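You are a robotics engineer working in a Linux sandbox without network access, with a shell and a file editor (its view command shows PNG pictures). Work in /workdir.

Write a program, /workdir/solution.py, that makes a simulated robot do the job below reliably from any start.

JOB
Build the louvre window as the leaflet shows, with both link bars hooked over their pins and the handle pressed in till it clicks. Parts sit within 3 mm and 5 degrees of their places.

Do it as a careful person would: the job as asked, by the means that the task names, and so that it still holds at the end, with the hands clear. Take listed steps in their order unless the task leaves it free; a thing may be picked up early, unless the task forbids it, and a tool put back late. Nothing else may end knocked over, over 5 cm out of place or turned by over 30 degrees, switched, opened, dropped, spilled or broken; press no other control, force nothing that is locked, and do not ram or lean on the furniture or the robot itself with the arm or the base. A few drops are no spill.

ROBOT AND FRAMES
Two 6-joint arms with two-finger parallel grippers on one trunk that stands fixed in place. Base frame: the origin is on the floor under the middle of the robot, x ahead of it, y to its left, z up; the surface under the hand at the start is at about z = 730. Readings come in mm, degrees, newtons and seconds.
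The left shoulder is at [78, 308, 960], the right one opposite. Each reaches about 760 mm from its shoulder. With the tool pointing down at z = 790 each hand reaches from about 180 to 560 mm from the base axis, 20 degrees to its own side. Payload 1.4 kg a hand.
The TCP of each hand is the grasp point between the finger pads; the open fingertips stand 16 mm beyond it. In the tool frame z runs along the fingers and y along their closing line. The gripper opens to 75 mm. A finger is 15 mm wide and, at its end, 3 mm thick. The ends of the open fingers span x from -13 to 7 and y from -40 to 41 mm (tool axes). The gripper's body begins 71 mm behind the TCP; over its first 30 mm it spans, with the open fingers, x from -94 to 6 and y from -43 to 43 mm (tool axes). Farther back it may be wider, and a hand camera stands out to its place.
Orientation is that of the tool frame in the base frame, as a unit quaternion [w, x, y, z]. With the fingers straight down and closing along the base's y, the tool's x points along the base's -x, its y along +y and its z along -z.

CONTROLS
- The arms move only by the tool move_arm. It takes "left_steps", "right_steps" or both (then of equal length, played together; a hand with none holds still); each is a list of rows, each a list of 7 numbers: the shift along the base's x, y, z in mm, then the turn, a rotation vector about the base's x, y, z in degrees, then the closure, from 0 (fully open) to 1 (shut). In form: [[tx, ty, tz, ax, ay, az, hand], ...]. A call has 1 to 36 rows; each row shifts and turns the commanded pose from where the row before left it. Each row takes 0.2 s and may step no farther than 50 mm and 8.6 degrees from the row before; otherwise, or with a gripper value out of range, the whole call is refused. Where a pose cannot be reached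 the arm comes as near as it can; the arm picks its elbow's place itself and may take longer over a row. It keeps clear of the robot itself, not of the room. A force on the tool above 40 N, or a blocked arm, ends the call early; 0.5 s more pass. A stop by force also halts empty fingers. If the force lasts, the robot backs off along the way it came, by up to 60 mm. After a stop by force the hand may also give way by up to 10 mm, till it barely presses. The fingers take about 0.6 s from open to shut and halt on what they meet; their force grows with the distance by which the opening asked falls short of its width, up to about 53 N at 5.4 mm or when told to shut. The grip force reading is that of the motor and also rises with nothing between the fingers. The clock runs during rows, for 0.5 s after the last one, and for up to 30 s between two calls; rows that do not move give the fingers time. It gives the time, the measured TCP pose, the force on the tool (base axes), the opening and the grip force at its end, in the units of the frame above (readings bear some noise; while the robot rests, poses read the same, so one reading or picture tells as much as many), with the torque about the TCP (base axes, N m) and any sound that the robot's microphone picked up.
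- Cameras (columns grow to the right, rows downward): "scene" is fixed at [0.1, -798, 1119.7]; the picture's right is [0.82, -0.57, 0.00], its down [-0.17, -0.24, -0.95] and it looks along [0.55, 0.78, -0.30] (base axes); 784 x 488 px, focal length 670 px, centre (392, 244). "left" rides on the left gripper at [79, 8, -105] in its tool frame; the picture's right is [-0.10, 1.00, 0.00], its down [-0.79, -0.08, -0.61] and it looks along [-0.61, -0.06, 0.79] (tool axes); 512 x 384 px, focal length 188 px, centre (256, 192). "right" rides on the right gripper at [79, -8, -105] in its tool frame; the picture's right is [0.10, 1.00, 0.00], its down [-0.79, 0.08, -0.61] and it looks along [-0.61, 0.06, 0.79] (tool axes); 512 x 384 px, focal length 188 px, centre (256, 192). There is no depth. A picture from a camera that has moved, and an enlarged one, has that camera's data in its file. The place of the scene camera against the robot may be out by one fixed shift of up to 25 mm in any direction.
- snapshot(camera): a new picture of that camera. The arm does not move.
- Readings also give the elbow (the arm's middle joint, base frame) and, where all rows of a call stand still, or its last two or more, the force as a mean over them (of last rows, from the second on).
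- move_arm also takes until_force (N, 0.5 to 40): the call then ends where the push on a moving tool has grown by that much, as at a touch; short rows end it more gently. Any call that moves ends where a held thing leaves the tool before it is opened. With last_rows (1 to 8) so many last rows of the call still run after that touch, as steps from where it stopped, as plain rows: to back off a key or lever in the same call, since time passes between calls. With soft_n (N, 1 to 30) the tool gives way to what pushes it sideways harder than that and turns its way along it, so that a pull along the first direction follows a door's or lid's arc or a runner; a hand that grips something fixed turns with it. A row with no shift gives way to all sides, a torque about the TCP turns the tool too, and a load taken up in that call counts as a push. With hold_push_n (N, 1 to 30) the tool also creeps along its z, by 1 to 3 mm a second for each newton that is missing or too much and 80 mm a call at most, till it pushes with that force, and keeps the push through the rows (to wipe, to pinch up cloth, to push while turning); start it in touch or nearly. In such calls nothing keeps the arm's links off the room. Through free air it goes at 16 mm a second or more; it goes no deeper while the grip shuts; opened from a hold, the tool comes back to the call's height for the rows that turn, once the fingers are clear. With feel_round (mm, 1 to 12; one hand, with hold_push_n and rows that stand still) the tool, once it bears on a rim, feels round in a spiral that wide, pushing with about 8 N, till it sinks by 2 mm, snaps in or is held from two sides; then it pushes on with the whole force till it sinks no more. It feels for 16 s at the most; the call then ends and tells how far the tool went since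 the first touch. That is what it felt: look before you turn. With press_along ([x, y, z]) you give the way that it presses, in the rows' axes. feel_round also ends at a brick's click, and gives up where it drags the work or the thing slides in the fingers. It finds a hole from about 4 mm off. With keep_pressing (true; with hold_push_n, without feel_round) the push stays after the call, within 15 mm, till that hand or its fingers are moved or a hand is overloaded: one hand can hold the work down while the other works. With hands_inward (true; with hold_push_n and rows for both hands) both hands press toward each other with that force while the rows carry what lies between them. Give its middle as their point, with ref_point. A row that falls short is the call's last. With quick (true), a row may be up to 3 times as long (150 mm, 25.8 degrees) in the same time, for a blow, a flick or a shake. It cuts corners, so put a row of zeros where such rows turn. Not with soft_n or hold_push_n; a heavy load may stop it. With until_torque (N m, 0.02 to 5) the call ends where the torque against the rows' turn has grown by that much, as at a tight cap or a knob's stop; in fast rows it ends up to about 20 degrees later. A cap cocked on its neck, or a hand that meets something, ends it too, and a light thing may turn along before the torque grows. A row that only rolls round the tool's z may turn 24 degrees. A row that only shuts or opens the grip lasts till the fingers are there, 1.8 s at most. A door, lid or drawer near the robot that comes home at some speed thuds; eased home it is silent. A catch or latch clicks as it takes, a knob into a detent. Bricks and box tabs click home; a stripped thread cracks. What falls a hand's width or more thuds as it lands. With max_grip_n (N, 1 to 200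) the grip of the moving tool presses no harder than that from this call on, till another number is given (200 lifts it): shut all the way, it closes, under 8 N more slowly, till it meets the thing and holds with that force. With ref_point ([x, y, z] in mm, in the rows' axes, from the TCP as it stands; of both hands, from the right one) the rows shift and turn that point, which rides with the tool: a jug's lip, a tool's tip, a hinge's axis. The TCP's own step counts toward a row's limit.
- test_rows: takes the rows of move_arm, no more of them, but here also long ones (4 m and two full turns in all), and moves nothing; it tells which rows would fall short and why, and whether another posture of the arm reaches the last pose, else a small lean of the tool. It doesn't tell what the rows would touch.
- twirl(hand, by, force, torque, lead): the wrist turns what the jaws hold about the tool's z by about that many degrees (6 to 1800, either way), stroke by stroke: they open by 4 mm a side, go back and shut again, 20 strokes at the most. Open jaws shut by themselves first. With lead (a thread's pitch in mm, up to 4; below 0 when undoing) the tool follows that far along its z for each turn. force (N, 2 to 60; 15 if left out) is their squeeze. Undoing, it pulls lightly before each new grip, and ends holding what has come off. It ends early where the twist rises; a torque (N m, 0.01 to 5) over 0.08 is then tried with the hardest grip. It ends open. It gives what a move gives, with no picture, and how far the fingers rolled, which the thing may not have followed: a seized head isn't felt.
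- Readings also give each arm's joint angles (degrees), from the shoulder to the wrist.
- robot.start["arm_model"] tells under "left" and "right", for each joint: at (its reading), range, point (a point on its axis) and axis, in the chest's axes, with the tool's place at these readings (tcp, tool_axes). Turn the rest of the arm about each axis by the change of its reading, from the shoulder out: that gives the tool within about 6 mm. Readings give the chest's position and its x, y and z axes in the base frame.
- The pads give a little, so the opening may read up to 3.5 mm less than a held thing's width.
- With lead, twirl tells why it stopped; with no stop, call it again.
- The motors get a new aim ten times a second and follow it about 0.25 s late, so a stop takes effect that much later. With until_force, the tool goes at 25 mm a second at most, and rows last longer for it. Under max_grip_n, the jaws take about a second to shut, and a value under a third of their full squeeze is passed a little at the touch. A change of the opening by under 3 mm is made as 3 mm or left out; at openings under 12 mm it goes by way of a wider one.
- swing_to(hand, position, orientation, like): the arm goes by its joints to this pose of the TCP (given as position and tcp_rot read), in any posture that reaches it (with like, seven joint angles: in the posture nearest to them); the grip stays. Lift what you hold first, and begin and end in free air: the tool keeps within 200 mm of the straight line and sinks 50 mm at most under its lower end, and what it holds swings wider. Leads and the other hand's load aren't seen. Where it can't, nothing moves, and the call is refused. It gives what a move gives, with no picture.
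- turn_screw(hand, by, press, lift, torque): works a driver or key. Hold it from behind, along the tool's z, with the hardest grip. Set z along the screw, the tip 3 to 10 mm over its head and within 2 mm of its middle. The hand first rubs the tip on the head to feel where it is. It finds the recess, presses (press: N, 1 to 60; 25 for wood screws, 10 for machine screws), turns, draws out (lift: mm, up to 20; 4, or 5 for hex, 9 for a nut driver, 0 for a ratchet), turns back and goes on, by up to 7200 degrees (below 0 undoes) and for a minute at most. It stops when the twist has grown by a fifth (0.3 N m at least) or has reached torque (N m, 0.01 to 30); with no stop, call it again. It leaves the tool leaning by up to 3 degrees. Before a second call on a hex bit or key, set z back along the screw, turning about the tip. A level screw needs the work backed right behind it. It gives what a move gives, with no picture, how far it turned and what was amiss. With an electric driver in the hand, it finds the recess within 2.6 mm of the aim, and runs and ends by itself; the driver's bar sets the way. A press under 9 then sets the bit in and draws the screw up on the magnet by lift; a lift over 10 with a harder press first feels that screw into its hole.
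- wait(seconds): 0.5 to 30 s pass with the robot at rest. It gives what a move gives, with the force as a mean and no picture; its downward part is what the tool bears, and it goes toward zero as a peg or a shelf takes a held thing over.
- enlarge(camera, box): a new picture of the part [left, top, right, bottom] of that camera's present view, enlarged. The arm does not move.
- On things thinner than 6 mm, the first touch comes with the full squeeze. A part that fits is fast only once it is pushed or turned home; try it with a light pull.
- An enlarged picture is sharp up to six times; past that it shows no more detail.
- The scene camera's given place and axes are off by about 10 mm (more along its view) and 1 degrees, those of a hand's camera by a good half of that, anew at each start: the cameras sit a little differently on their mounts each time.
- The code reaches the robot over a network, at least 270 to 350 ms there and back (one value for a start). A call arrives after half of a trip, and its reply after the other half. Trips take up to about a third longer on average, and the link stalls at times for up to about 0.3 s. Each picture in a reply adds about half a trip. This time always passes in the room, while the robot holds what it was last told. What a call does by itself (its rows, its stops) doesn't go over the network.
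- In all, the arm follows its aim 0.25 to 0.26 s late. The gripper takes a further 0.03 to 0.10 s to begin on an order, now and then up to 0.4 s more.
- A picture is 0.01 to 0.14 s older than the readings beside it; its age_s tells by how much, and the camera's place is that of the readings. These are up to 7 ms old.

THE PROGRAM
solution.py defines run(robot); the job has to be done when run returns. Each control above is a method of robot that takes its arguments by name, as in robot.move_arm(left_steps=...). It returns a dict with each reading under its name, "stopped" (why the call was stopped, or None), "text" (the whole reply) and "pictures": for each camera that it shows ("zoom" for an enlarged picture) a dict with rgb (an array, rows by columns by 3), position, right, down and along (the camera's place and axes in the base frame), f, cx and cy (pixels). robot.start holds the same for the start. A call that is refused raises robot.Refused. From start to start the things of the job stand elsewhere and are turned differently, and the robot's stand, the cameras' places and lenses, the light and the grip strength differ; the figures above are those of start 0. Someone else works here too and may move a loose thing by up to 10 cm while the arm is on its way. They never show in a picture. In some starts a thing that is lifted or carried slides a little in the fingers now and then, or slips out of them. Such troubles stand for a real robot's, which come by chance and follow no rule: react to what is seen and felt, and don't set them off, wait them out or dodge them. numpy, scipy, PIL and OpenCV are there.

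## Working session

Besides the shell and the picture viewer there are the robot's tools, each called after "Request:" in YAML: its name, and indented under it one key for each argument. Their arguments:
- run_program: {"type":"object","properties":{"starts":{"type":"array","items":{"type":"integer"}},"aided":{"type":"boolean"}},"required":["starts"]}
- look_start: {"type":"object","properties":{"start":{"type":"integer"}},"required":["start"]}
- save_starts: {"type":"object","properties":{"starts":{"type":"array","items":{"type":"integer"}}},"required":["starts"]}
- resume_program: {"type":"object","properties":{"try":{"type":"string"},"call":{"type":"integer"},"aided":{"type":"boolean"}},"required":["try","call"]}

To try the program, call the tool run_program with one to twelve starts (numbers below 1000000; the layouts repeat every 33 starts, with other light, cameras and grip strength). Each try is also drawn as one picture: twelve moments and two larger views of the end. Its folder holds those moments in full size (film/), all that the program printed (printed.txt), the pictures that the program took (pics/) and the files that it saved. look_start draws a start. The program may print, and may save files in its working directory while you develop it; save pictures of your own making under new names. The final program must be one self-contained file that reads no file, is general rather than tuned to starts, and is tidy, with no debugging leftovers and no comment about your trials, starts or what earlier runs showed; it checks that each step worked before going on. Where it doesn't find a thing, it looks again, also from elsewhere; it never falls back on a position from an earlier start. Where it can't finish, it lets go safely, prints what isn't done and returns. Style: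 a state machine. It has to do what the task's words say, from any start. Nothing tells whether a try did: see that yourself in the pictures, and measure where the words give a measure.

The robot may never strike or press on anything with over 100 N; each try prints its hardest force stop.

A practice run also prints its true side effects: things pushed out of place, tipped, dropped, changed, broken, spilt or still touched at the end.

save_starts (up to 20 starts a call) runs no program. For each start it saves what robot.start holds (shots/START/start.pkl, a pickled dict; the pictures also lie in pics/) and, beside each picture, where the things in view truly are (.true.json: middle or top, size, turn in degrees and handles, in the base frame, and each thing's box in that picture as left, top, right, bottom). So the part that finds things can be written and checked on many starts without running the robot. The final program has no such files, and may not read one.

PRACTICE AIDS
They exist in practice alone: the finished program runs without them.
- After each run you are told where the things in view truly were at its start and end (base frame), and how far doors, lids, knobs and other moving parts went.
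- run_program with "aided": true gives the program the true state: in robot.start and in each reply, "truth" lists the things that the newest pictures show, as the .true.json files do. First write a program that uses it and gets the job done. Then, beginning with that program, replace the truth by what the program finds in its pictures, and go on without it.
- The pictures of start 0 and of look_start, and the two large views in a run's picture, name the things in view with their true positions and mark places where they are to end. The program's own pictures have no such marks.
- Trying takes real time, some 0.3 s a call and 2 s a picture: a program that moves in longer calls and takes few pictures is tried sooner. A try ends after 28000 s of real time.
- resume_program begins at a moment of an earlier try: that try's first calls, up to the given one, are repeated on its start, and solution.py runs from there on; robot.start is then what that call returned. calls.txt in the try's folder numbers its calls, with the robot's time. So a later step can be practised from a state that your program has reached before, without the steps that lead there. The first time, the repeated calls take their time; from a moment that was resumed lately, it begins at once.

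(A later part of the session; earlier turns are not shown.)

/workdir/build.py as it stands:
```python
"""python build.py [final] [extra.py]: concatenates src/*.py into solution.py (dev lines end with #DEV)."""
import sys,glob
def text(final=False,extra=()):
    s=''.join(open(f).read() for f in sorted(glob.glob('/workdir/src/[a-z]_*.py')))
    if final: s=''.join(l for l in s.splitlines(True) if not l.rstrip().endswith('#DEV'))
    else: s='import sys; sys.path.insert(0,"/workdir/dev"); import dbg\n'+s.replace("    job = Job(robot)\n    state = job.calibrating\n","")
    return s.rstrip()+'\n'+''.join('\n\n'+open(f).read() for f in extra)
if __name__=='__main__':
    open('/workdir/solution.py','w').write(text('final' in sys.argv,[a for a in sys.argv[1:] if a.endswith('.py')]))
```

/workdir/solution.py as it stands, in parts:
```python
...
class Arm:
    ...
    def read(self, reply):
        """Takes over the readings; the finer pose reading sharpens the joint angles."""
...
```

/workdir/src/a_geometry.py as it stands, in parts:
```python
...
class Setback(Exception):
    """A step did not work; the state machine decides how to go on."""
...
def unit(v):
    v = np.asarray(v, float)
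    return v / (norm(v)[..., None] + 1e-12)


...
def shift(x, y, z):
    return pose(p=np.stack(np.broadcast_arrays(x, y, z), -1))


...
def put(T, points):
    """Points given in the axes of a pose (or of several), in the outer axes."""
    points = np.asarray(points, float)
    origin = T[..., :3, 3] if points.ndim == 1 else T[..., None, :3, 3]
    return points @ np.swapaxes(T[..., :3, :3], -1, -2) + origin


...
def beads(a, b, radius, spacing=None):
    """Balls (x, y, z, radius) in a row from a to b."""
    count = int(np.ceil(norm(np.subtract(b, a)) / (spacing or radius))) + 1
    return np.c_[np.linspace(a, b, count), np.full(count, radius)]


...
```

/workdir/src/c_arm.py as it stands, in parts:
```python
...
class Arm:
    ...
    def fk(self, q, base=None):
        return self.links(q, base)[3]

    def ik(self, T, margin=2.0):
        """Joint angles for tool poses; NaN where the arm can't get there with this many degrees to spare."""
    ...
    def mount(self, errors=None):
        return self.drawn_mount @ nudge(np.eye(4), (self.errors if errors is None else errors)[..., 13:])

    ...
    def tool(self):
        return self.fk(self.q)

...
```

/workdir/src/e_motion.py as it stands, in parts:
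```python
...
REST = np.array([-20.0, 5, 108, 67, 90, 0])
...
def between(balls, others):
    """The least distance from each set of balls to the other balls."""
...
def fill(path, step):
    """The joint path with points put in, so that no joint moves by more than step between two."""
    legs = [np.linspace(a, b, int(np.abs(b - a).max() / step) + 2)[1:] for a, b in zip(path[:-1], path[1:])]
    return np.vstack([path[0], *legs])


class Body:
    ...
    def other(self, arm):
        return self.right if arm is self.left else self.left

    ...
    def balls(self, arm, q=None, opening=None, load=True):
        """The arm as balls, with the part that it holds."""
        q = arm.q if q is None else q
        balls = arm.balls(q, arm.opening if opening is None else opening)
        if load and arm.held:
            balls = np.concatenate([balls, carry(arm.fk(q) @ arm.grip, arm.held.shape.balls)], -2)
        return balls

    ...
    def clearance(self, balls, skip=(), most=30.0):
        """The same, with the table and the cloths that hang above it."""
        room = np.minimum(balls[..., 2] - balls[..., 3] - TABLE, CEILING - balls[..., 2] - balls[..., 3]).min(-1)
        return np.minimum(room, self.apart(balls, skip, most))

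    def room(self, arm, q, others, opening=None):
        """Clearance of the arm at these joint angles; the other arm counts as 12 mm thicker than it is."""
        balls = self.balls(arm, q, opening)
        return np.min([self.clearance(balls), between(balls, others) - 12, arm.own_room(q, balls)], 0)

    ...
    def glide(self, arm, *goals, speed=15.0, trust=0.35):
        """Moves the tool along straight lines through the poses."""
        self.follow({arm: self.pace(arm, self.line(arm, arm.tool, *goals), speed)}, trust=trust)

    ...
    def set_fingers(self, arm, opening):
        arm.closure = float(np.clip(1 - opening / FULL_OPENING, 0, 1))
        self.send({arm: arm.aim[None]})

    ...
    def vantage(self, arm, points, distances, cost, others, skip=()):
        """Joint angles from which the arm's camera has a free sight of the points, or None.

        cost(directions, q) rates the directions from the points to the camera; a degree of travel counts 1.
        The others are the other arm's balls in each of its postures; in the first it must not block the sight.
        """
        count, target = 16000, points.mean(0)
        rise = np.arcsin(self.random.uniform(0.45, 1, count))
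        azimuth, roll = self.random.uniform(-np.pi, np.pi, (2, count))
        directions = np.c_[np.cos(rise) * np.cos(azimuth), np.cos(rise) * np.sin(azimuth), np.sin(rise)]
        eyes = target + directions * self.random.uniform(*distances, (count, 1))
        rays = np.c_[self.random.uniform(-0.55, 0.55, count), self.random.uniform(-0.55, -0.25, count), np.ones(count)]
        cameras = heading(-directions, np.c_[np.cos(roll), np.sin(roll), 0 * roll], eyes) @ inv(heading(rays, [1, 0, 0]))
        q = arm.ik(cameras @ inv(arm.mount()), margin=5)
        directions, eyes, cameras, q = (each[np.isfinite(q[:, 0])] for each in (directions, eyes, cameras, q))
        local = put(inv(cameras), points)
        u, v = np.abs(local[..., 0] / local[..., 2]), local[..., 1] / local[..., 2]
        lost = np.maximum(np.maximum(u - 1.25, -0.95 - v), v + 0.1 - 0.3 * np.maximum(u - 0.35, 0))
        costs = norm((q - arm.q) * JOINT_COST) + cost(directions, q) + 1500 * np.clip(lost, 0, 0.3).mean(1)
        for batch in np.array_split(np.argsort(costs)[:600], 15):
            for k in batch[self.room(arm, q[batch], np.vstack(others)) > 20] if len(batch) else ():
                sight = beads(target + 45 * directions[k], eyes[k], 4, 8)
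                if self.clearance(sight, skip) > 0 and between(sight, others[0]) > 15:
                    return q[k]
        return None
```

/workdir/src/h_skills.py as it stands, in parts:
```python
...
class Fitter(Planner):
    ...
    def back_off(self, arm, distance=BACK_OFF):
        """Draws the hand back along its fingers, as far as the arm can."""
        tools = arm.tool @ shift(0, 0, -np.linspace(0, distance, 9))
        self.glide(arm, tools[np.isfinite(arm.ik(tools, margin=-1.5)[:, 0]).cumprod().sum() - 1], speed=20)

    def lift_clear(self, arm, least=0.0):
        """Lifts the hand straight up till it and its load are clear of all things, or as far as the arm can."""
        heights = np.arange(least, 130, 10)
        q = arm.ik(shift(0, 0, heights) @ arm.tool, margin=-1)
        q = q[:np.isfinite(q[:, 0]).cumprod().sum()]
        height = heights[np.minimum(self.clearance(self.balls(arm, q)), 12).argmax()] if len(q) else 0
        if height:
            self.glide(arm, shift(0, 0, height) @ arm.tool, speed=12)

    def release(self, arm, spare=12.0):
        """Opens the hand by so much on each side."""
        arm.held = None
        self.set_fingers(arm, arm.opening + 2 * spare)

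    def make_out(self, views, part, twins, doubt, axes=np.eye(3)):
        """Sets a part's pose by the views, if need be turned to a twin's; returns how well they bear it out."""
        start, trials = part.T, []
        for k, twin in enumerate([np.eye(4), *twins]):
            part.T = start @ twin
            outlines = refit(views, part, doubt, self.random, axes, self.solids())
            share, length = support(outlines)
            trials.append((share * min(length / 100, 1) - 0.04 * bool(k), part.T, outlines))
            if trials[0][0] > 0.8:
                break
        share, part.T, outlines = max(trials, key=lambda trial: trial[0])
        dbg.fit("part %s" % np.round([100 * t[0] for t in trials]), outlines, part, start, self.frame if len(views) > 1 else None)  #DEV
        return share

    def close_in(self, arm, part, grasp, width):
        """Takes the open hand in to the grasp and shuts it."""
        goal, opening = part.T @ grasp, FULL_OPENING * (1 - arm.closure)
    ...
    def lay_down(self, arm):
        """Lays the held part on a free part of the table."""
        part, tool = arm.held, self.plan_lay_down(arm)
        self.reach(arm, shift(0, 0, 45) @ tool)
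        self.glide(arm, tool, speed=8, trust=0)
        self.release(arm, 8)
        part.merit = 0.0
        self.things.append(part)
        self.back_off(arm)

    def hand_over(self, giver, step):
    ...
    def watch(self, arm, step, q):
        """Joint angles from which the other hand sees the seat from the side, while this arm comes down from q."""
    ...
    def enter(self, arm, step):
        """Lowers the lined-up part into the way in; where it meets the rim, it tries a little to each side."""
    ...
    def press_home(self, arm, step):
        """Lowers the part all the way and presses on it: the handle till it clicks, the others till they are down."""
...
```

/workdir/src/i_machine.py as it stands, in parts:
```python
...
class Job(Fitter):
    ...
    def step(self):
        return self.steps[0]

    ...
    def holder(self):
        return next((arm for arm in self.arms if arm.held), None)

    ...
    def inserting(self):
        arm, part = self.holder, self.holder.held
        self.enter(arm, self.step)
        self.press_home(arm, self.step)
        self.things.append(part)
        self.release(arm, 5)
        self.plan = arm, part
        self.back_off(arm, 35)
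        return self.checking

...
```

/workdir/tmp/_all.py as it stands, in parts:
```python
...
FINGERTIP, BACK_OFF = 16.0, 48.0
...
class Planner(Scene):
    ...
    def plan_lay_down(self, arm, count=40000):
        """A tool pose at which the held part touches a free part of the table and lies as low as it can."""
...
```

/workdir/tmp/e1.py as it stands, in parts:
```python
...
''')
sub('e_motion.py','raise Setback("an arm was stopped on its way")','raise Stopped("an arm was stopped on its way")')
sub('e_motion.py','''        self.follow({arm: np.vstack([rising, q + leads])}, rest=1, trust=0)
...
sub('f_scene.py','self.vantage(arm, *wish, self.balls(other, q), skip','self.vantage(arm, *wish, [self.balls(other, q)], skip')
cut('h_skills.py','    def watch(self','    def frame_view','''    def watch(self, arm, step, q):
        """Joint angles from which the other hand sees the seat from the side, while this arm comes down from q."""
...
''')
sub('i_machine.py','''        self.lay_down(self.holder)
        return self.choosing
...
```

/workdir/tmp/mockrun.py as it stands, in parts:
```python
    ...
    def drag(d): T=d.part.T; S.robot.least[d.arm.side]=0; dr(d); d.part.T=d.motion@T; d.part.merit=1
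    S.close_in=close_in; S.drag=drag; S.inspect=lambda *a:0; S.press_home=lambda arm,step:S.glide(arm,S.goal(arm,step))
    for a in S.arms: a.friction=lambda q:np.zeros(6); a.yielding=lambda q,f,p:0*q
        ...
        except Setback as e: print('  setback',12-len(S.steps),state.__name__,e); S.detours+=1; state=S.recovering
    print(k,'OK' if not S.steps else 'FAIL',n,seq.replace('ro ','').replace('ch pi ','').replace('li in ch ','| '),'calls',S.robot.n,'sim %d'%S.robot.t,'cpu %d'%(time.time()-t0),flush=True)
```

View /workdir/runs/026_start49/film.png

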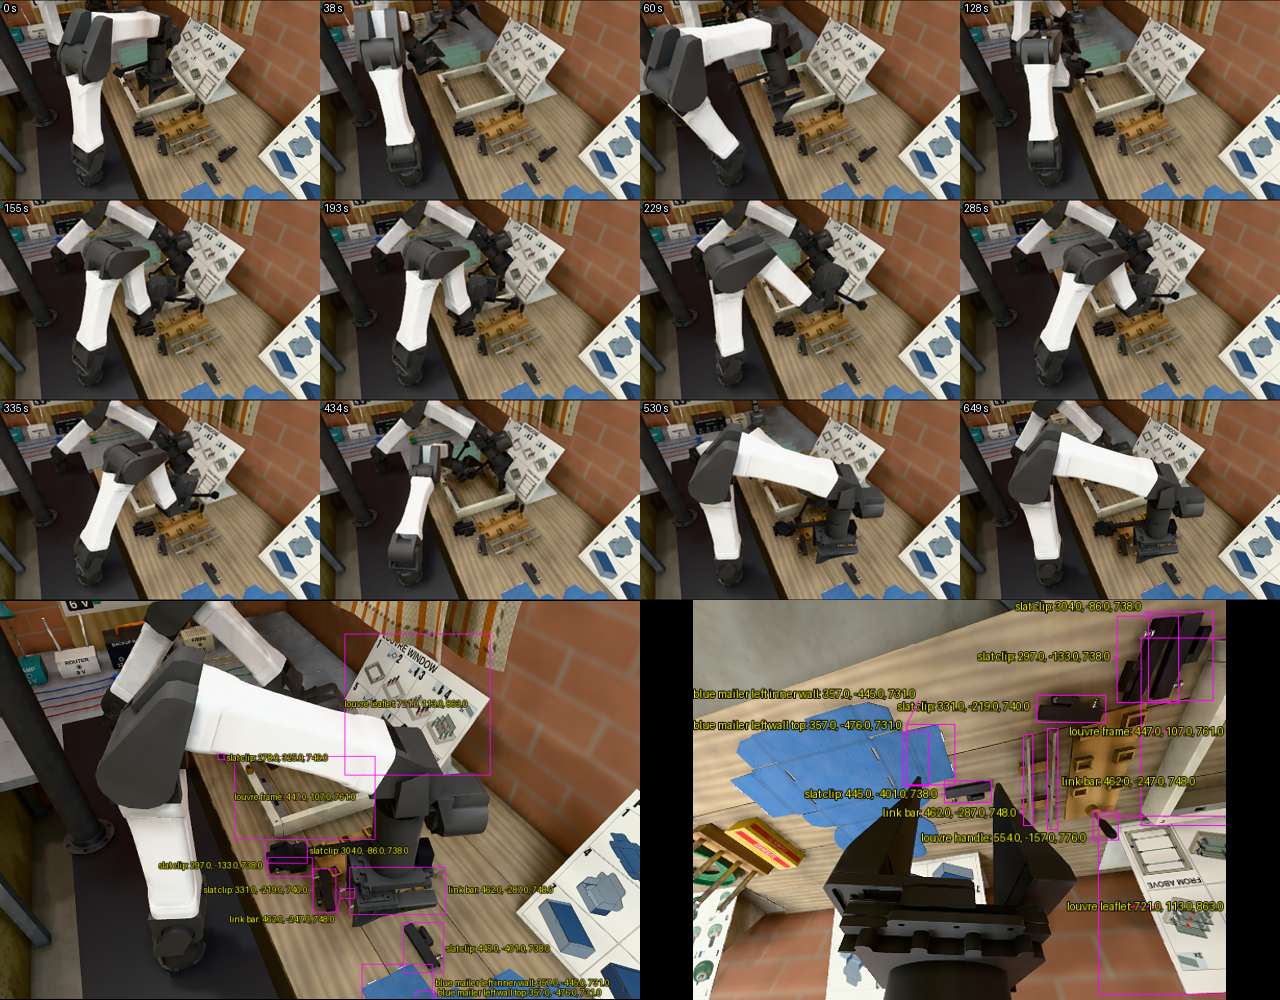

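```bash
cd /workdir; cat > tmp/e2.py <<'E'
import sys; sys.path.insert(0,'tmp'); from ed import *
cut('e_motion.py','        for batch in np.array_split(np.argsort(costs)[:600], 15):',None,'''        options = []
        for batch in np.array_split(np.argsort(costs)[:800], 20):
            for k in batch[self.room(arm, q[batch], np.vstack(others)) > 20] if len(batch) and len(options) < 50 else ():
                sight = beads(target + 45 * directions[k], eyes[k], 4, 8)
                if self.clearance(sight, skip) > 0 and between(sight, others[0]) > 15:
                    options.append(q[k])
                    if self.room(arm, fill([REST, q[k]], 5), others[0]).min() > 12:
                        return q[k]
        return options[0] if options else None


''')
sub('e_motion.py','''in the first it must not block the sight.
''','''in the first it must not block the sight.
        Places with a straight way to the arm's rest go first.
''')
cut('h_skills.py','    def lift_clear','    def make_out','''    def lift_clear(self, arm, least=0.0):
        """Lifts the hand straight up till it and its load are clear of all things, or as far as the arm can.

        A load that is caught is put back and let go.
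        """
        start, heights = arm.tool, np.arange(least, 130, 10)
        q = arm.ik(shift(0, 0, heights) @ start, margin=-1)
        q = q[:np.isfinite(q[:, 0]).cumprod().sum()]
        height = heights[np.minimum(self.clearance(self.balls(arm, q)), 12).argmax()] if len(q) else 0
        if height:
            self.glide(arm, shift(0, 0, height) @ start, speed=12)
        if arm.held and arm.tool[2, 3] < start[2, 3] + height - 12:
            self.glide(arm, start, speed=8, trust=0)
            self.let_go(arm, 8)
            self.frame.merit = 0.0
            raise Setback("the part is caught")

    def release(self, arm, spare=12.0):
        """Opens the hand by so much on each side."""
        arm.held = None
        self.set_fingers(arm, arm.opening + 2 * spare)

    def let_go(self, arm, spare, distance=BACK_OFF):
        """Leaves the held part where it is, and draws the hand back."""
        arm.held.merit = 0.0
        self.things.append(arm.held)
        self.release(arm, spare)
        self.back_off(arm, distance)

''')
sub('h_skills.py','''        part, tool = arm.held, self.plan_lay_down(arm)
''','''        tool = self.plan_lay_down(arm)
''')
sub('h_skills.py','''        self.release(arm, 8)
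        part.merit = 0.0
        self.things.append(part)
        self.back_off(arm)
''','''        self.let_go(arm, 8)
''')
sub('i_machine.py','''        arm, part = self.holder, self.holder.held
        self.enter(arm, self.step)
        self.press_home(arm, self.step)
        self.things.append(part)
        self.release(arm, 5)
        self.plan = arm, part
        self.back_off(arm, 35)
''','''        arm = self.holder
        self.enter(arm, self.step)
        self.press_home(arm, self.step)
        self.plan = arm, arm.held
        self.let_go(arm, 5, 35)
''')
sub('/workdir/tmp/mockrun.py',"S.close_in=close_in;","S.gauge=lambda *a,**k:1.; S.make_out=S.gauge; S.relocate_frame=lambda:0; wt=S.watch; WQ=[]\n    def watch(arm,step,q):\n        r=wt(arm,step,q); o=S.other(arm); WQ.append(-1 if r is REST else int(100*abs(unit((o.fk(r)@o.mount())[:3,3]-put(S.frame.T@step.seat,step.kind.shape.centre))@arm.fk(q)[:3,1]))); return r\n    S.watch=watch; S.close_in=close_in;")
sub('/workdir/tmp/mockrun.py',"'cpu %d'%(time.time()-t0),","'cpu %d'%(time.time()-t0),WQ,")
E
python tmp/e2.py; (timeout 560 python tmp/mockrun.py 16 20 > tmp/m1.txt 2>&1 & timeout 560 python tmp/mockrun.py 27 10 > tmp/m2.txt 2>&1; wait); cut -c1-260 tmp/m1.txt tmp/m2.txt
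```

```text
[  35] goal blocked right [ 30.   -63.66] 30.0
[  81] goal blocked right [ 18.88 -59.19] 30.0
[ 130] goal blocked right [ 26.91 -13.94] 30.0
[ 158] goal blocked right [  8.26 -76.79] 30.0
16 OK 6 | pa | pa | pa | pa | pa | | | | pa | | | pa  calls 185 sim 401 cpu 171 [85, 80, 81, 82, 85, 85, 70, 75, 76, 84, 86, 74]
[ 194] goal blocked right [ 25.36 -50.18] 30.0
[ 215] goal blocked right [ 25.46 -66.3 ] 30.0
[ 241] goal blocked right [ 27.05 -47.09] 22.62506675720215
[ 253] goal blocked right [ 25.08 -21.65] 30.0
[ 276] drags [('right', array([ 681., -138.,  738.]), 393, array([-118.92, -169.49,  -75.  ]))]
[ 316] no route left [16.98  8.84] 129 [[ 60.21  66.32  56.02  21.4  124.71  44.93]
 [ 16.22  -6.28 150.12 -10.36 103.43  12.42]]
20 OK 6 pa | pa | pa | pa | pa | ch dr pa | | | | | | | pa  calls 192 sim 429 cpu 149 [83, 77, 69, 80, 82, 82, 75, 77, 65, 86, 81, 86]
[  53] goal blocked right [ 24.92 -12.66] 20.203929901123047
[  72] goal blocked right [ 25.04 -54.3 ] 30.0
[ 119] goal blocked right [ 23.22 -15.51] 30.0
[ 171] no route left [17.08  8.84] 146 [[ 62.94  63.12  56.2   34.8  117.08  53.99]
 [  6.9  -12.6  147.11   9.88  95.8    8.04]]
[ 174] goal blocked right [ 30.   -66.08] 30.0
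27 OK 6 | pa | pa | pa | pa | pa pa pa | | | | | | | pa  calls 183 sim 401 cpu 174 [69, 81, 84, 63, 84, 81, 58, 72, 74, 82, 87, 86]
[ 244] goal blocked right [ 30.   -22.25] 30.0
10 OK 6 | pa | pa | pa | pa pa | pa pa | | | | | | | pa  calls 187 sim 417 cpu 143 [85, 83, 75, 84, 83, 81, 77, 76, 77, 80, 86, 79]
```

```bash
cd /workdir; python build.py; python -c "import ast;ast.parse(open('solution.py').read())"; rm -rf tmp/src_027; cp -r src tmp/src_027
```

```text
(no output)
```

Request:
run_program:
  starts: [82,86,100,59]
  aided: true

```text
start 82: the program ran to its end; ended at 1183 s after 433 calls; force stops 3, the hardest at 44 N; side effects: none; picture: runs/027_start82/film.png
truly, at the start (base frame, mm): louvre frame middle [447.0, 109.0, 761.0], turned 179.0 degrees; glass slat middle [462.0, 400.0, 786.0], turned 0.0 degrees; glass slat middle [462.0, 345.0, 786.0], turned 0.0 degrees; glass slat middle [462.0, 290.0, 786.0], turned 0.0 degrees; slat clip middle [297.0, -133.0, 738.0], turned -99.0 degrees; slat clip middle [445.0, -401.0, 738.0], turned -2.0 degrees; slat clip middle [331.0, -219.0, 740.0], turned 165.0 degrees; slat clip middle [551.0, -90.0, 740.0], turned -74.0 degrees; slat clip middle [544.0, -358.0, 738.0], turned 102.0 degrees; slat clip middle [304.0, -86.0, 738.0], turned 86.0 degrees; link bar middle [462.0, -247.0, 748.0], turned -90.0 degrees; link bar middle [462.0, -287.0, 748.0], turned -90.0 degrees; louvre handle middle [554.0, -157.0, 776.0], turned 90.0 degrees; blue mailer left front ear middle [274.0, -513.0, 731.0], turned to -0.0 degrees (shut 90.0, open 0.0); blue mailer left inner wall middle [357.0, -445.0, 731.0], turned to 0.0 degrees (shut 90.0, open 0.0); blue mailer left wall top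 middle [357.0, -476.0, 731.0], turned to 0.0 degrees (shut 90.0, open 0.0)
truly, at the end (base frame, mm): louvre frame middle [447.0, 109.0, 761.0], turned 179.0 degrees; glass slat middle [462.0, 400.0, 786.0], turned 0.0 degrees; glass slat middle [462.0, 345.0, 786.0], turned 0.0 degrees; glass slat middle [462.0, 290.0, 786.0], turned 0.0 degrees; slat clip middle [555.0, 195.0, 780.0], turned -1.0 degrees; slat clip middle [552.0, 19.0, 780.0], turned -1.0 degrees; slat clip middle [331.0, -219.0, 740.0], turned 165.0 degrees; slat clip middle [340.0, 111.0, 780.0], turned 178.0 degrees; slat clip middle [554.0, 107.0, 780.0], turned -1.0 degrees; slat clip middle [339.0, 23.0, 780.0], turned 179.0 degrees; link bar middle [468.0, -246.0, 748.0], turned -90.0 degrees; link bar middle [462.0, -286.0, 748.0], turned -90.0 degrees; louvre handle middle [552.0, -159.0, 776.0], turned 98.0 degrees; blue mailer left inner wall middle [357.0, -445.0, 731.0], turned to 0.0 degrees (shut 90.0, open 0.0); blue mailer left wall top middle [357.0, -476.0, 731.0], turned to 0.0 degrees (shut 90.0, open 0.0); blue mailer left front ear middle [274.0, -513.0, 731.0], turned to -0.0 degrees (shut 90.0, open 0.0)
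truly, parts that move: blue mailer left front ear turns from 90 (shut) to 0 (open) degrees: -0 at the start, -0 to -0 on the way, -0 at the end; blue mailer left inner wall turns from 90 (shut) to 0 (open) degrees: 0 at the start, 0 to 0 on the way, 0 at the end; blue mailer left wall top turns from 90 (shut) to 0 (open) degrees: 0 at the start, 0 to 0 on the way, 0 at the end; blue mailer left outer wall turns from 90 (shut) to 0 (open) degrees: -0 at the start, -0 to -0 on the way, -0 at the end; blue mailer left back ear turns from 90 (shut) to 0 (open) degrees: 0 at the start, 0 to 0 on the way, 0 at the end; blue mailer left lid wing turns from 90 (shut) to 0 (open) degrees: 0 at the start, 0 to 0 on the way, 0 at the end; blue mailer front wall turns from 90 (shut) to 0 (open) degrees: 0 at the start, 0 to 0 on the way, 0 at the end

start 86: the program ran to its end; ended at 1424 s after 539 calls; force stops 0; side effects: none; picture: runs/027_start86/film.png
truly, at the start (base frame, mm): louvre frame middle [425.0, 123.0, 761.0], turned -88.0 degrees; glass slat middle [462.0, 450.0, 786.0], turned 0.0 degrees; glass slat middle [462.0, 395.0, 786.0], turned 0.0 degrees; glass slat middle [462.0, 340.0, 786.0], turned 0.0 degrees; slat clip middle [258.0, -130.0, 738.0], turned 3.0 degrees; slat clip middle [375.0, -298.0, 738.0], turned -87.0 degrees; slat clip middle [307.0, -208.0, 738.0], turned -3.0 degrees; slat clip middle [292.0, -102.0, 738.0], turned 5.0 degrees; slat clip middle [681.0, -138.0, 738.0], turned -158.0 degrees; slat clip middle [397.0, -109.0, 744.0], turned 91.0 degrees; link bar middle [462.0, -197.0, 748.0], turned -90.0 degrees; link bar middle [462.0, -237.0, 748.0], turned -90.0 degrees; louvre handle middle [554.0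, -107.0, 776.0], turned 90.0 degrees; blue mailer left front ear middle [274.0, -463.0, 731.0], turned to -0.0 degrees (shut 90.0, open 0.0); blue mailer left outer wall middle [357.0, -456.0, 731.0], turned to -0.0 degrees (shut 90.0, open 0.0); blue mailer left wall top middle [357.0, -426.0, 731.0], turned to 0.0 degrees (shut 90.0, open 0.0)
truly, at the end (base frame, mm): louvre frame middle [425.0, 123.0, 761.0], turned -88.0 degrees; glass slat middle [424.0, 124.0, 789.0], turned -89.0 degrees; glass slat middle [336.0, 121.0, 789.0], turned -88.0 degrees; glass slat middle [512.0, 126.0, 789.0], turned -89.0 degrees; slat clip middle [515.0, 19.0, 780.0], turned -88.0 degrees; slat clip middle [421.0, 230.0, 780.0], turned 92.0 degrees; slat clip middle [509.0, 232.0, 780.0], turned 92.0 degrees; slat clip middle [334.0, 227.0, 780.0], turned 92.0 degrees; slat clip middle [339.0, 14.0, 780.0], turned -88.0 degrees; slat clip middle [427.0, 16.0, 780.0], turned -88.0 degrees; link bar middle [421.0, 239.0, 809.0], turned -88.0 degrees; link bar middle [428.0, 8.0, 809.0], turned -88.0 degrees; louvre handle middle [384.0, -17.0, 815.0], turned 118.0 degrees; blue mailer left inner wall middle [357.0, -395.0, 731.0], turned to 0.0 degrees (shut 90.0, open 0.0); blue mailer left wall top middle [357.0, -426.0, 731.0], turned to 0.0 degrees (shut 90.0, open 0.0); blue mailer left front ear middle [274.0, -463.0, 731.0], turned to -0.0 degrees (shut 90.0, open 0.0)
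truly, parts that move: blue mailer left front ear turns from 90 (shut) to 0 (open) degrees: -0 at the start, -0 to -0 on the way, -0 at the end; blue mailer left outer wall turns from 90 (shut) to 0 (open) degrees: -0 at the start, -0 to -0 on the way, -0 at the end; blue mailer left wall top turns from 90 (shut) to 0 (open) degrees: 0 at the start, 0 to 0 on the way, 0 at the end; blue mailer left inner wall turns from 90 (shut) to 0 (open) degrees: 0 at the start, 0 to 0 on the way, 0 at the end; blue mailer left back ear turns from 90 (shut) to 0 (open) degrees: 0 at the start, 0 to 0 on the way, 0 at the end; blue mailer left lid wing turns from 90 (shut) to 0 (open) degrees: 0 at the start, 0 to 0 on the way, 0 at the end

start 100: the program ran to its end; ended at 940 s after 379 calls; force stops 1, the hardest at 40 N; side effects: none; picture: runs/027_start100/film.png
truly, at the start (base frame, mm): louvre frame middle [453.0, 34.0, 761.0], turned -83.0 degrees; glass slat middle [512.0, 350.0, 786.0], turned 0.0 degrees; glass slat middle [512.0, 295.0, 786.0], turned 0.0 degrees; glass slat middle [512.0, 240.0, 786.0], turned 0.0 degrees; slat clip middle [573.0, -198.0, 744.0], turned 179.0 degrees; slat clip middle [508.0, -460.0, 738.0], turned 174.0 degrees; slat clip middle [322.0, -225.0, 738.0], turned -81.0 degrees; slat clip middle [444.0, -372.0, 738.0], turned 72.0 degrees; slat clip middle [629.0, -258.0, 742.0], turned 121.0 degrees; slat clip middle [461.0, -205.0, 749.0], turned -89.0 degrees; link bar middle [512.0, -297.0, 748.0], turned -90.0 degrees; link bar middle [512.0, -337.0, 748.0], turned -90.0 degrees; louvre handle middle [604.0, -207.0, 776.0], turned 90.0 degrees; blue mailer left inner wall middle [407.0, -495.0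, 731.0], turned to 0.0 degrees (shut 90.0, open 0.0); blue mailer left wall top middle [407.0, -526.0, 731.0], turned to 0.0 degrees (shut 90.0, open 0.0); blue mailer left front ear middle [324.0, -563.0, 731.0], turned to -0.0 degrees (shut 90.0, open 0.0)
truly, at the end (base frame, mm): louvre frame middle [453.0, 34.0, 761.0], turned -83.0 degrees; glass slat middle [512.0, 350.0, 786.0], turned 0.0 degrees; glass slat middle [512.0, 295.0, 786.0], turned 0.0 degrees; glass slat middle [512.0, 240.0, 786.0], turned 0.0 degrees; slat clip middle [465.0, -72.0, 780.0], turned -83.0 degrees; slat clip middle [322.0, -225.0, 738.0], turned -81.0 degrees; slat clip middle [353.0, 130.0, 780.0], turned 97.0 degrees; slat clip middle [553.0, -62.0, 780.0], turned -84.0 degrees; link bar middle [512.0, -297.0, 748.0], turned -91.0 degrees; link bar middle [512.0, -337.0, 748.0], turned -90.0 degrees; louvre handle middle [604.0, -207.0, 776.0], turned 90.0 degrees; blue mailer left inner wall middle [407.0, -495.0, 731.0], turned to 0.0 degrees (shut 90.0, open 0.0); blue mailer left front ear middle [324.0, -563.0, 731.0], turned to -0.0 degrees (shut 90.0, open 0.0); blue mailer left wall top middle [407.0, -526.0, 731.0], turned to 0.0 degrees (shut 90.0, open 0.0); blue mailer left outer wall middle [407.0, -556.0, 731.0], turned to -0.0 degrees (shut 90.0, open 0.0); blue mailer left back ear middle [490.0, -563.0, 731.0], turned to 0.0 degrees (shut 90.0, open 0.0)
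truly, parts that move: blue mailer left inner wall turns from 90 (shut) to 0 (open) degrees: 0 at the start, 0 to 0 on the way, 0 at the end; blue mailer left wall top turns from 90 (shut) to 0 (open) degrees: 0 at the start, 0 to 0 on the way, 0 at the end; blue mailer left front ear turns from 90 (shut) to 0 (open) degrees: -0 at the start, -0 to -0 on the way, -0 at the end; blue mailer left outer wall turns from 90 (shut) to 0 (open) degrees: -0 at the start, -0 to -0 on the way, -0 at the end; blue mailer left back ear turns from 90 (shut) to 0 (open) degrees: 0 at the start, 0 to 0 on the way, 0 at the end; blue mailer left lid wing turns from 90 (shut) to 0 (open) degrees: 0 at the start, 0 to 0 on the way, 0 at the end

start 59: the program ran to its end; ended at 1156 s after 420 calls; force stops 0; side effects: none; picture: runs/027_start59/film.png
truly, at the start (base frame, mm): louvre frame middle [476.0, 38.0, 761.0], turned -92.0 degrees; glass slat middle [512.0, 350.0, 786.0], turned 0.0 degrees; glass slat middle [512.0, 295.0, 786.0], turned 0.0 degrees; glass slat middle [512.0, 240.0, 786.0], turned 0.0 degrees; slat clip middle [371.0, -181.0, 738.0], turned 152.0 degrees; slat clip middle [482.0, -168.0, 781.0], turned 90.0 degrees; slat clip middle [344.0, -267.0, 738.0], turned -110.0 degrees; slat clip middle [524.0, -421.0, 738.0], turned -61.0 degrees; slat clip middle [734.0, -223.0, 738.0], turned -75.0 degrees; slat clip middle [606.0, -241.0, 752.0], turned -143.0 degrees; link bar middle [512.0, -297.0, 748.0], turned -90.0 degrees; link bar middle [512.0, -337.0, 748.0], turned -90.0 degrees; louvre handle middle [604.0, -207.0, 776.0], turned 90.0 degrees; blue mailer left inner wall middle [407.0, -495.0, 731.0], turned to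 0.0 degrees (shut 90.0, open 0.0); blue mailer left wall top middle [407.0, -526.0, 731.0], turned to 0.0 degrees (shut 90.0, open 0.0); blue mailer left outer wall middle [407.0, -556.0, 731.0], turned to -0.0 degrees (shut 90.0, open 0.0)
truly, at the end (base frame, mm): louvre frame middle [476.0, 38.0, 761.0], turned -92.0 degrees; glass slat middle [523.0, 352.0, 801.0], turned -2.0 degrees; glass slat middle [511.0, 295.0, 786.0], turned 0.0 degrees; glass slat middle [512.0, 240.0, 786.0], turned 0.0 degrees; slat clip middle [561.0, -71.0, 780.0], turned -92.0 degrees; slat clip middle [566.0, 142.0, 780.0], turned 88.0 degrees; slat clip middle [478.0, 145.0, 780.0], turned 88.0 degrees; slat clip middle [473.0, -68.0, 780.0], turned -92.0 degrees; slat clip middle [385.0, -66.0, 780.0], turned -92.0 degrees; slat clip middle [391.0, 147.0, 780.0], turned 88.0 degrees; link bar middle [512.0, -297.0, 748.0], turned -90.0 degrees; link bar middle [498.0, -337.0, 748.0], turned -90.0 degrees; louvre handle middle [604.0, -207.0, 776.0], turned 90.0 degrees; blue mailer left inner wall middle [407.0, -495.0, 731.0], turned to 0.0 degrees (shut 90.0, open 0.0); blue mailer left front ear middle [324.0, -563.0, 731.0], turned to -0.0 degrees (shut 90.0, open 0.0); blue mailer left wall top middle [407.0, -526.0, 731.0], turned to 0.0 degrees (shut 90.0, open 0.0)
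truly, parts that move: blue mailer left inner wall turns from 90 (shut) to 0 (open) degrees: 0 at the start, 0 to 0 on the way, 0 at the end; blue mailer left wall top turns from 90 (shut) to 0 (open) degrees: 0 at the start, 0 to 0 on the way, 0 at the end; blue mailer left outer wall turns from 90 (shut) to 0 (open) degrees: -0 at the start, -0 to -0 on the way, -0 at the end; blue mailer left front ear turns from 90 (shut) to 0 (open) degrees: -0 at the start, -0 to -0 on the way, -0 at the end; blue mailer left back ear turns from 90 (shut) to 0 (open) degrees: 0 at the start, 0 to 0 on the way, 0 at the end; blue mailer left lid wing turns from 90 (shut) to 0 (open) degrees: 0 at the start, 0 to 0 on the way, 0 at the end; blue mailer lid turns from 90 (shut) to 0 (open) degrees: -0 at the start, -0 to -0 on the way, -0 at the end
```

```bash
cd /workdir; for s in 82 100 59 86; do echo == $s; grep -n "SETBACK\|CUT\|EXCEPTION" runs/027_start$s/out.txt | cut -c1-150; done; cat tmp/lg.sh
```

```text
== 82
150:[ 530] SETBACK the clip does not sit in its place
289:[ 896] CUT stopped in row 4 (right hand): the force on the tool passed its limit at 44 N (the readings are from after the stop); the commanded pos
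291:[ 896] SETBACK EXCEPTION Traceback (most recent call last):
322:[ 928] SETBACK the fingers did not close on the part as they should
395:[1131] CUT stopped in row 4 (right hand): the force on the tool passed its limit at 44 N (the readings are from after the stop); the commanded pos
397:[1131] SETBACK EXCEPTION Traceback (most recent call last):
722:[1977] CUT stopped in row 4 (right hand): the force on the tool passed its limit at 41 N (the readings are from after the stop); the commanded pos
724:[1977] SETBACK EXCEPTION Traceback (most recent call last):
788:[2134] SETBACK the fingers did not close on the part as they should
823:[2237] SETBACK the fingers did not close on the part as they should
== 100
354:[1083] SETBACK something is in the left hand's way
452:[1294] CUT stopped in row 1 (right hand): the force on the tool passed its limit at 40 N (the readings are from after the stop); the commanded pos
== 59
255:[ 838] SETBACK the frame is not where it was
468:[1455] SETBACK the clip does not go in
527:[1650] CUT None ["left hand out of reach, approached as far as the arm can: row 1 (row 1: the arm can't take that pose from this posture; short by
529:[1652] SETBACK the part is caught
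553:[1704] SETBACK something is in the left hand's way
561:[1718] SETBACK the slat is not where it was
588:[1821] SETBACK the part is caught
609:[1909] SETBACK the part is caught
626:[1955] SETBACK the part is caught
656:[2070] SETBACK the part is caught
668:[2105] SETBACK the slat is not where it was
== 86
541:[1727] SETBACK the part is caught
725:[2424] SETBACK the fingers did not close on the part as they should
762:[2510] SETBACK the part is caught
#!/bin/bash
# lg.sh RUN [first line] [count]
grep -v "   move" /workdir/runs/$1/out.txt | sed 's/\[ */[/g; s/  */ /g; s/array(//g' | cut -c1-${W:-170} | tail -n +${2:-1} | head -${3:-400}
```

```bash
cd /workdir; sed -n '505,562p' runs/027_start59/out.txt | sed 's/\[ */[/g; s/  */ /g' | cut -c1-250; echo; sed -n '530,545p;755,765p' runs/027_start86/out.txt | sed 's/\[ */[/g; s/  */ /g' | cut -c1-200
```

```text
[1585] pressed 7 0 [0.2 0.4 0.4] [-0.8 2.2 0.5]
[1588] move left 3 to [354.2 -67.3 843.5] err [1.5 -2.3 2.7] dq [0. -0.1 -0.2 -0.5 0.1 -0.3] F [2.4 -3.5 -1.5] w 40.0 
[1588] STATE checking call 320 step 5
[1591] FIT 119 frame left 0.66 2004 [-0. 1.3 -0.5 -0. 0. -0. ] 
[1592] match [493]
[1595] FIT 120 frame left 0.48 1498 [0.2 -8.7 0. 0.7 0.3 1.3] 
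[1604] FIT 121 frame right 0.72 3142 [0.6 0.4 4.1 -0.2 -0. 0.3] 
[1605] match [792]
[1607] FIT 122 frame right 0.72 3136 [0.7 0.5 4.3 -0.2 -0. 0.3] 
[1614] FIT 123 part [81.] 0.81 517 [0.2 -0.1 0.6 -0.5 -0.1 0. ] | in frame [106.9 -87.8 50.6] true [107.1 -87.3 50. ] tilt 0 yaw 0.0
[1616] FIT 124 gauge 0.81 517 [0.1 -0.1 0.5 -0.6 -0.1 -0. ] | in frame [106.9 -87.9 50.5] true [107.1 -87.3 50. ] tilt 0 yaw 0.0
[1616] seated a clip in the jamb with the bush 0.81 [0.1 0.1 0.5]
[1616] STATE choosing call 324 step 6
[1621] picks [('left', array([512., 240., 787.]), 139, 0), ('left', array([512., 349., 785.]), 138, 0), ('left', array([510., 286., 787.]), 139, 0), ('right', array([512., 240., 787.]), 254, 0)]
[1621] STATE picking call 324 step 6
[1632] move left 16 to [470. 350.9 843.3] err [0.1 -2.9 1.5] dq [0.3 -0.4 0. 0.2 -0.2 0.2] F [0.8 0.5 3.1] w 28.9 
[1634] FIT 125 part [94.] 0.94 286 [-1. -9.7 -0.1 2.3 -1. -5.2] | err [-1. -11.2 -0.8]
[1637] move left 7 to [492.4 340.5 828.4] err [-1.8 0.5 -0.8] dq [-0.1 -0.1 0.4 -0.1 -0.1 0. ] F [-2. -0.2 0.6] w 28.9 
[1639] move left 4 to [509.5 338.9 818.2] err [-0.9 -0.2 -0.5] dq [0. -0. 0.2 -0.2 -0. -0.2] F [-1.2 -0.4 0.7] w 28.9 
[1640] closed left short 0.5 width 4.8 5 [0.2 8.3 0.1 0. 0.2 3.3]
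[1644] move left 6 to [509.7 347.2 868.3] err [-13.3 0.9 -18.3] dq [-0.1 0.8 0.6 2.8 0.6 -1.1] F [0.1 1.8 -5.4] w 4.8 
[1647] move left 6 to [509.7 347.2 818.3] err [9.8 1.2 20.2] dq [0.2 -2.1 -0.6 -0.4 0.5 0.1] F [-3.8 1.4 8.6] w 4.8 
[1650] CUT None ["left hand out of reach, approached as far as the arm can: row 1 (row 1: the arm can't take that pose from this posture; short by 0.0 mm and 3.0 degrees)"]
[1652] move left 4 to [477.9 351.2 863.4] err [5.4 -1. 8.2] dq [0.9 0.5 1.6 -6.2 1.5 0.1] F [2.6 -0.2 -2.1] w 20.7 
[1652] SETBACK the part is caught
[1652] STATE recovering call 333 step 6
[1653] move left 2 to [483.3 350.2 881.6] err [5.8 1.2 10. ] dq [0. 0.5 1. -5.6 0.1 0. ] F [2.2 0.3 -2.9] w 20.7 
[1653] STATE relocating call 334 step 6
[1658] move right 19 to [285.8 -385.1 943.3] err [0.1 0.4 0. ] dq [0.1 -0.1 0.1 -0.1 -0.1 -0.1] F [2.6 -1.3 0.4] w 56.2 
[1658] move left 16 to [432.7 263.1 979.6] err [7. 1.5 11.8] dq [-2.1 0. -1.1 -0.3 -4.4 -1. ] F [0.5 0.5 -1.4] w 20.7 
[1660] move right 1 to [285.8 -385.1 943.3] err [-1.2 -0.1 -0.3] dq [-0.2 -0.1 0.2 0.1 -0.1 -0.2] F [0. 0.4 0. ] w 56.2 
[1660] move left 2 to [432.7 263.1 979.6] err [4.4 0.3 10.5] dq [-1.7 -0. -1. 0.2 -4.1 -0.9] F [1.4 1.5 0.6] w 20.7 
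[1662] move right 1 to [285.8 -385.1 943.3] err [-0.8 0.1 -1.4] dq [-0.1 0.4 -0.1 0.2 -0.1 0.1] F [-1.8 1.1 -0.9] w 56.2 
[1662] move left 2 to [432.7 263.1 979.6] err [3.5 -2. 8.9] dq [-1.2 -0. -0.9 0.2 -3.7 -1. ] F [2.3 0.6 1.1] w 20.7 
[1665] match [881, 535, 573]
[1665] STATE choosing call 338 step 6
[1670] picks [('left', array([512., 240., 787.]), 143, 0), ('left', array([510., 286., 787.]), 143, 0), ('left', array([523., 349., 806.]), 144, 280), ('right', array([512., 240., 787.]), 254, 0)]
[1670] STATE picking call 338 step 6
[1684] move left 21 to [467.2 296.8 843.8] err [1.9 -4.7 3.1] dq [1.2 0.4 1.4 -4.1 1.5 0.5] F [1.3 -0.3 0.4] w 28.9 
[1686] move left 2 to [467.2 296.8 843.8] err [3.5 -4.1 6. ] dq [0.7 0.1 1. -3.8 0.3 0.6] F [0. 0. 2.] w 28.9 
[1688] FIT 126 part [85.] 0.85 239 [-0.3 -1.9 -0.2 11.4 -2.4 -6.1] | err [-2.4 -11.4 1.2]
[1688] STATE choosing call 341 step 6
[1692] picks [('left', array([512., 240., 787.]), 143, 0), ('left', array([510., 284., 787.]), 161, 60), ('left', array([523., 349., 806.]), 144, 280), ('right', array([512., 240., 787.]), 254, 0)]
[1692] STATE picking call 341 step 6
[1698] move left 5 to [468.1 239. 843.3] err [5.2 0.1 6.6] dq [0. 0.2 0.5 -3.3 0.3 -0.6] F [-1.4 1.5 0.2] w 28.9 
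[1700] FIT 127 part [68.] 0.68 202 [0.7 1.2 0.5 -0.8 0.7 -1.3] | err [0.5 0.9 1.1]
[1703] move left 7 to [493.7 241.5 830.2] err [4. -2.5 4.4] dq [0.2 0.4 0.4 -2.8 -0.1 -0.2] F [-3.1 0.9 2.4] w 28.9 
[1704] move left 6 to [493.7 241.5 830.2] err [3.6 -0.8 5.5] dq [0.1 -0. 0.4 -2.3 0.2 -0.1] F [-0.9 -0.4 -0.2] w 28.9 
[1704] SETBACK something is in the left hand's way
[1704] STATE recovering call 345 step 6
[1706] move left 3 to [497.3 240.6 855.7] err [2.9 -0.8 3.2] dq [-0. 0.1 0.1 -1.4 -0.2 -0. ] F [-0.1 -0.2 -0.7] w 28.9 
[1706] STATE choosing call 346 step 6
[1710] picks [('left', array([512., 241., 787.]), 153, 340), ('left', array([510., 284., 787.]), 152, 60), ('left', array([523., 349., 806.]), 141, 280), ('right', array([512., 241., 787.]), 293, 340)]
[1710] STATE picking call 346 step 6
[1716] move left 5 to [465.5 288.3 843.4] err [1.9 -1.1 2.4] dq [0.2 0.1 0.2 -1.3 0.1 0.2] F [-0.7 0.2 1.8] w 28.9 
[1718] FIT 128 part [38.] 0.38 117 [0.9 0.6 0.5 -0.2 -0.2 0.3] | err [-1.5 -10.8 1.7]
[1718] SETBACK the slat is not where it was
[1718] STATE recovering call 348 step 6

[1705] picks [('left', array([460., 452., 788.]), 6, 0), ('left', array([462., 393., 787.]), 6, 0)]
[1705] STATE picking call 322 step 7
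[1711] move right 16 to [294.4 -383.3 944.6] err [-0.3 1.5 3.7] dq [0. -0.5 -0.3 0.6 -0.3 0.1] F [4.4 -0.8 1.1] w 56.1 
[1711] move left 14 to [452.1 398.7 867.8] err [1.1 -0.9 4.4] dq [0.4 -1. 0.5 -0.4 0.6 0. ] F [2.9 0.2 0.5] w 28.8 
[1713] FIT 135 part [91.] 0.91 467 [-0.5 -4.8 0.6 -5.4 -0.2 0.1] | err [-0.4 -6.4 1.6]
[1716] move left 7 to [457. 397.2 840.5] err [-1.2 -0.1 0. ] dq [0.3 -0.1 0.1 0.2 0.7 -0.1] F [-1.9 -0.4 0.4] w 28.8 
[1717] move left 4 to [461.2 394. 821.1] err [1.8 0.8 1.7] dq [-0. 0. -0.5 0.2 0. 0.1] F [0.8 0.4 1.5] w 28.8 
[1719] closed left short 1.4 width 5.7 5 [1.8 5.4 0.4 2.6 -0. -0.5]
[1721] move left 6 to [463. 399.4 871.6] err [-1.1 -0.8 -45.2] dq [0.4 3.9 4.5 -7.5 0.8 0. ] F [-6.5 -4.8 -24.8] w 5.5 
[1723] move left 2 to [463. 399.4 821.6] err [0.7 0. 3.5] dq [0.7 -0.8 0.4 -0.4 1.9 0.7] F [7.3 0. -9.5] w 5.0 
[1727] move left 4 to [457.3 405.3 897.3] err [2. -0.3 8.7] dq [0.1 -0.9 -0.5 0.4 0.1 0.4] F [0.4 -0.1 -1.9] w 21.0 
[1727] SETBACK the part is caught
[1727] STATE recovering call 331 step 7
[1727] STATE relocating call 331 step 7
[1730] move right 2 to [294.4 -383.3 944.6] err [-0.4 1. -1.6] dq [0.1 0.2 0.2 -0.1 -0. 0.1] F [0.8 -0.1 0.8] w 56.1 
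[1730] move left 13 to [428.3 360. 993.9] err [2.9 2.2 5.1] dq [-0.4 0.9 -2.3 1.5 -0.5 -0.2] F [2. 1.3 -0.8] w 21.0 
[2499] FIT 190 part [71.] 0.71 484 [2.6 2.1 1.8 1.5 -1.3 -1. ] | err [-0.2 5.9 0.3]
[2501] move right 7 to [461.1 -247.3 770.6] err [-0.5 -0.1 -1.4] dq [0. 0. 0.3 -0.3 0.1 0.1] F [0.3 -0.5 1.3] w 28.3 
[2502] move right 4 to [461.6 -236. 754.1] err [-0.5 -0.9 0.4] dq [-0.1 -0.3 0.4 -0.2 0.2 0.2] F [-0.7 -0.3 2.8] w 28.3 
[2503] closed right short 0.8 width 6.3 4 [-0.5 -4.9 -2.4 -1.9 -0.2 0.5]
[2505] move right 3 to [461.1 -240.9 776.7] err [-0.6 -2.1 -21.1] dq [0.4 2.1 0.7 -3. 2. 0.3] F [2.4 0. -7.4] w 4.4 
[2508] move right 2 to [461.1 -240.9 751.7] err [0.6 -3.5 2.8] dq [0.2 -0.6 -0.4 0.8 1.9 0.1] F [1.5 -2. 1. ] w 4.0 
[2510] move right 4 to [461.3 -266.6 795.5] err [0.2 2.6 6.2] dq [0.2 -0.7 -0.2 0.7 -0.4 0.1] F [0.1 -0.3 -1.1] w 19.9 
[2510] SETBACK the part is caught
[2510] STATE recovering call 466 step 10
[2510] STATE relocating call 466 step 10
[2513] move right 8 to [294.4 -383.3 944.6] err [0.6 1.7 5.4] dq [0.4 -0.2 -1. 1.2 -0. 0. ] F [2.4 0.1 0.3] w 19.9 
```

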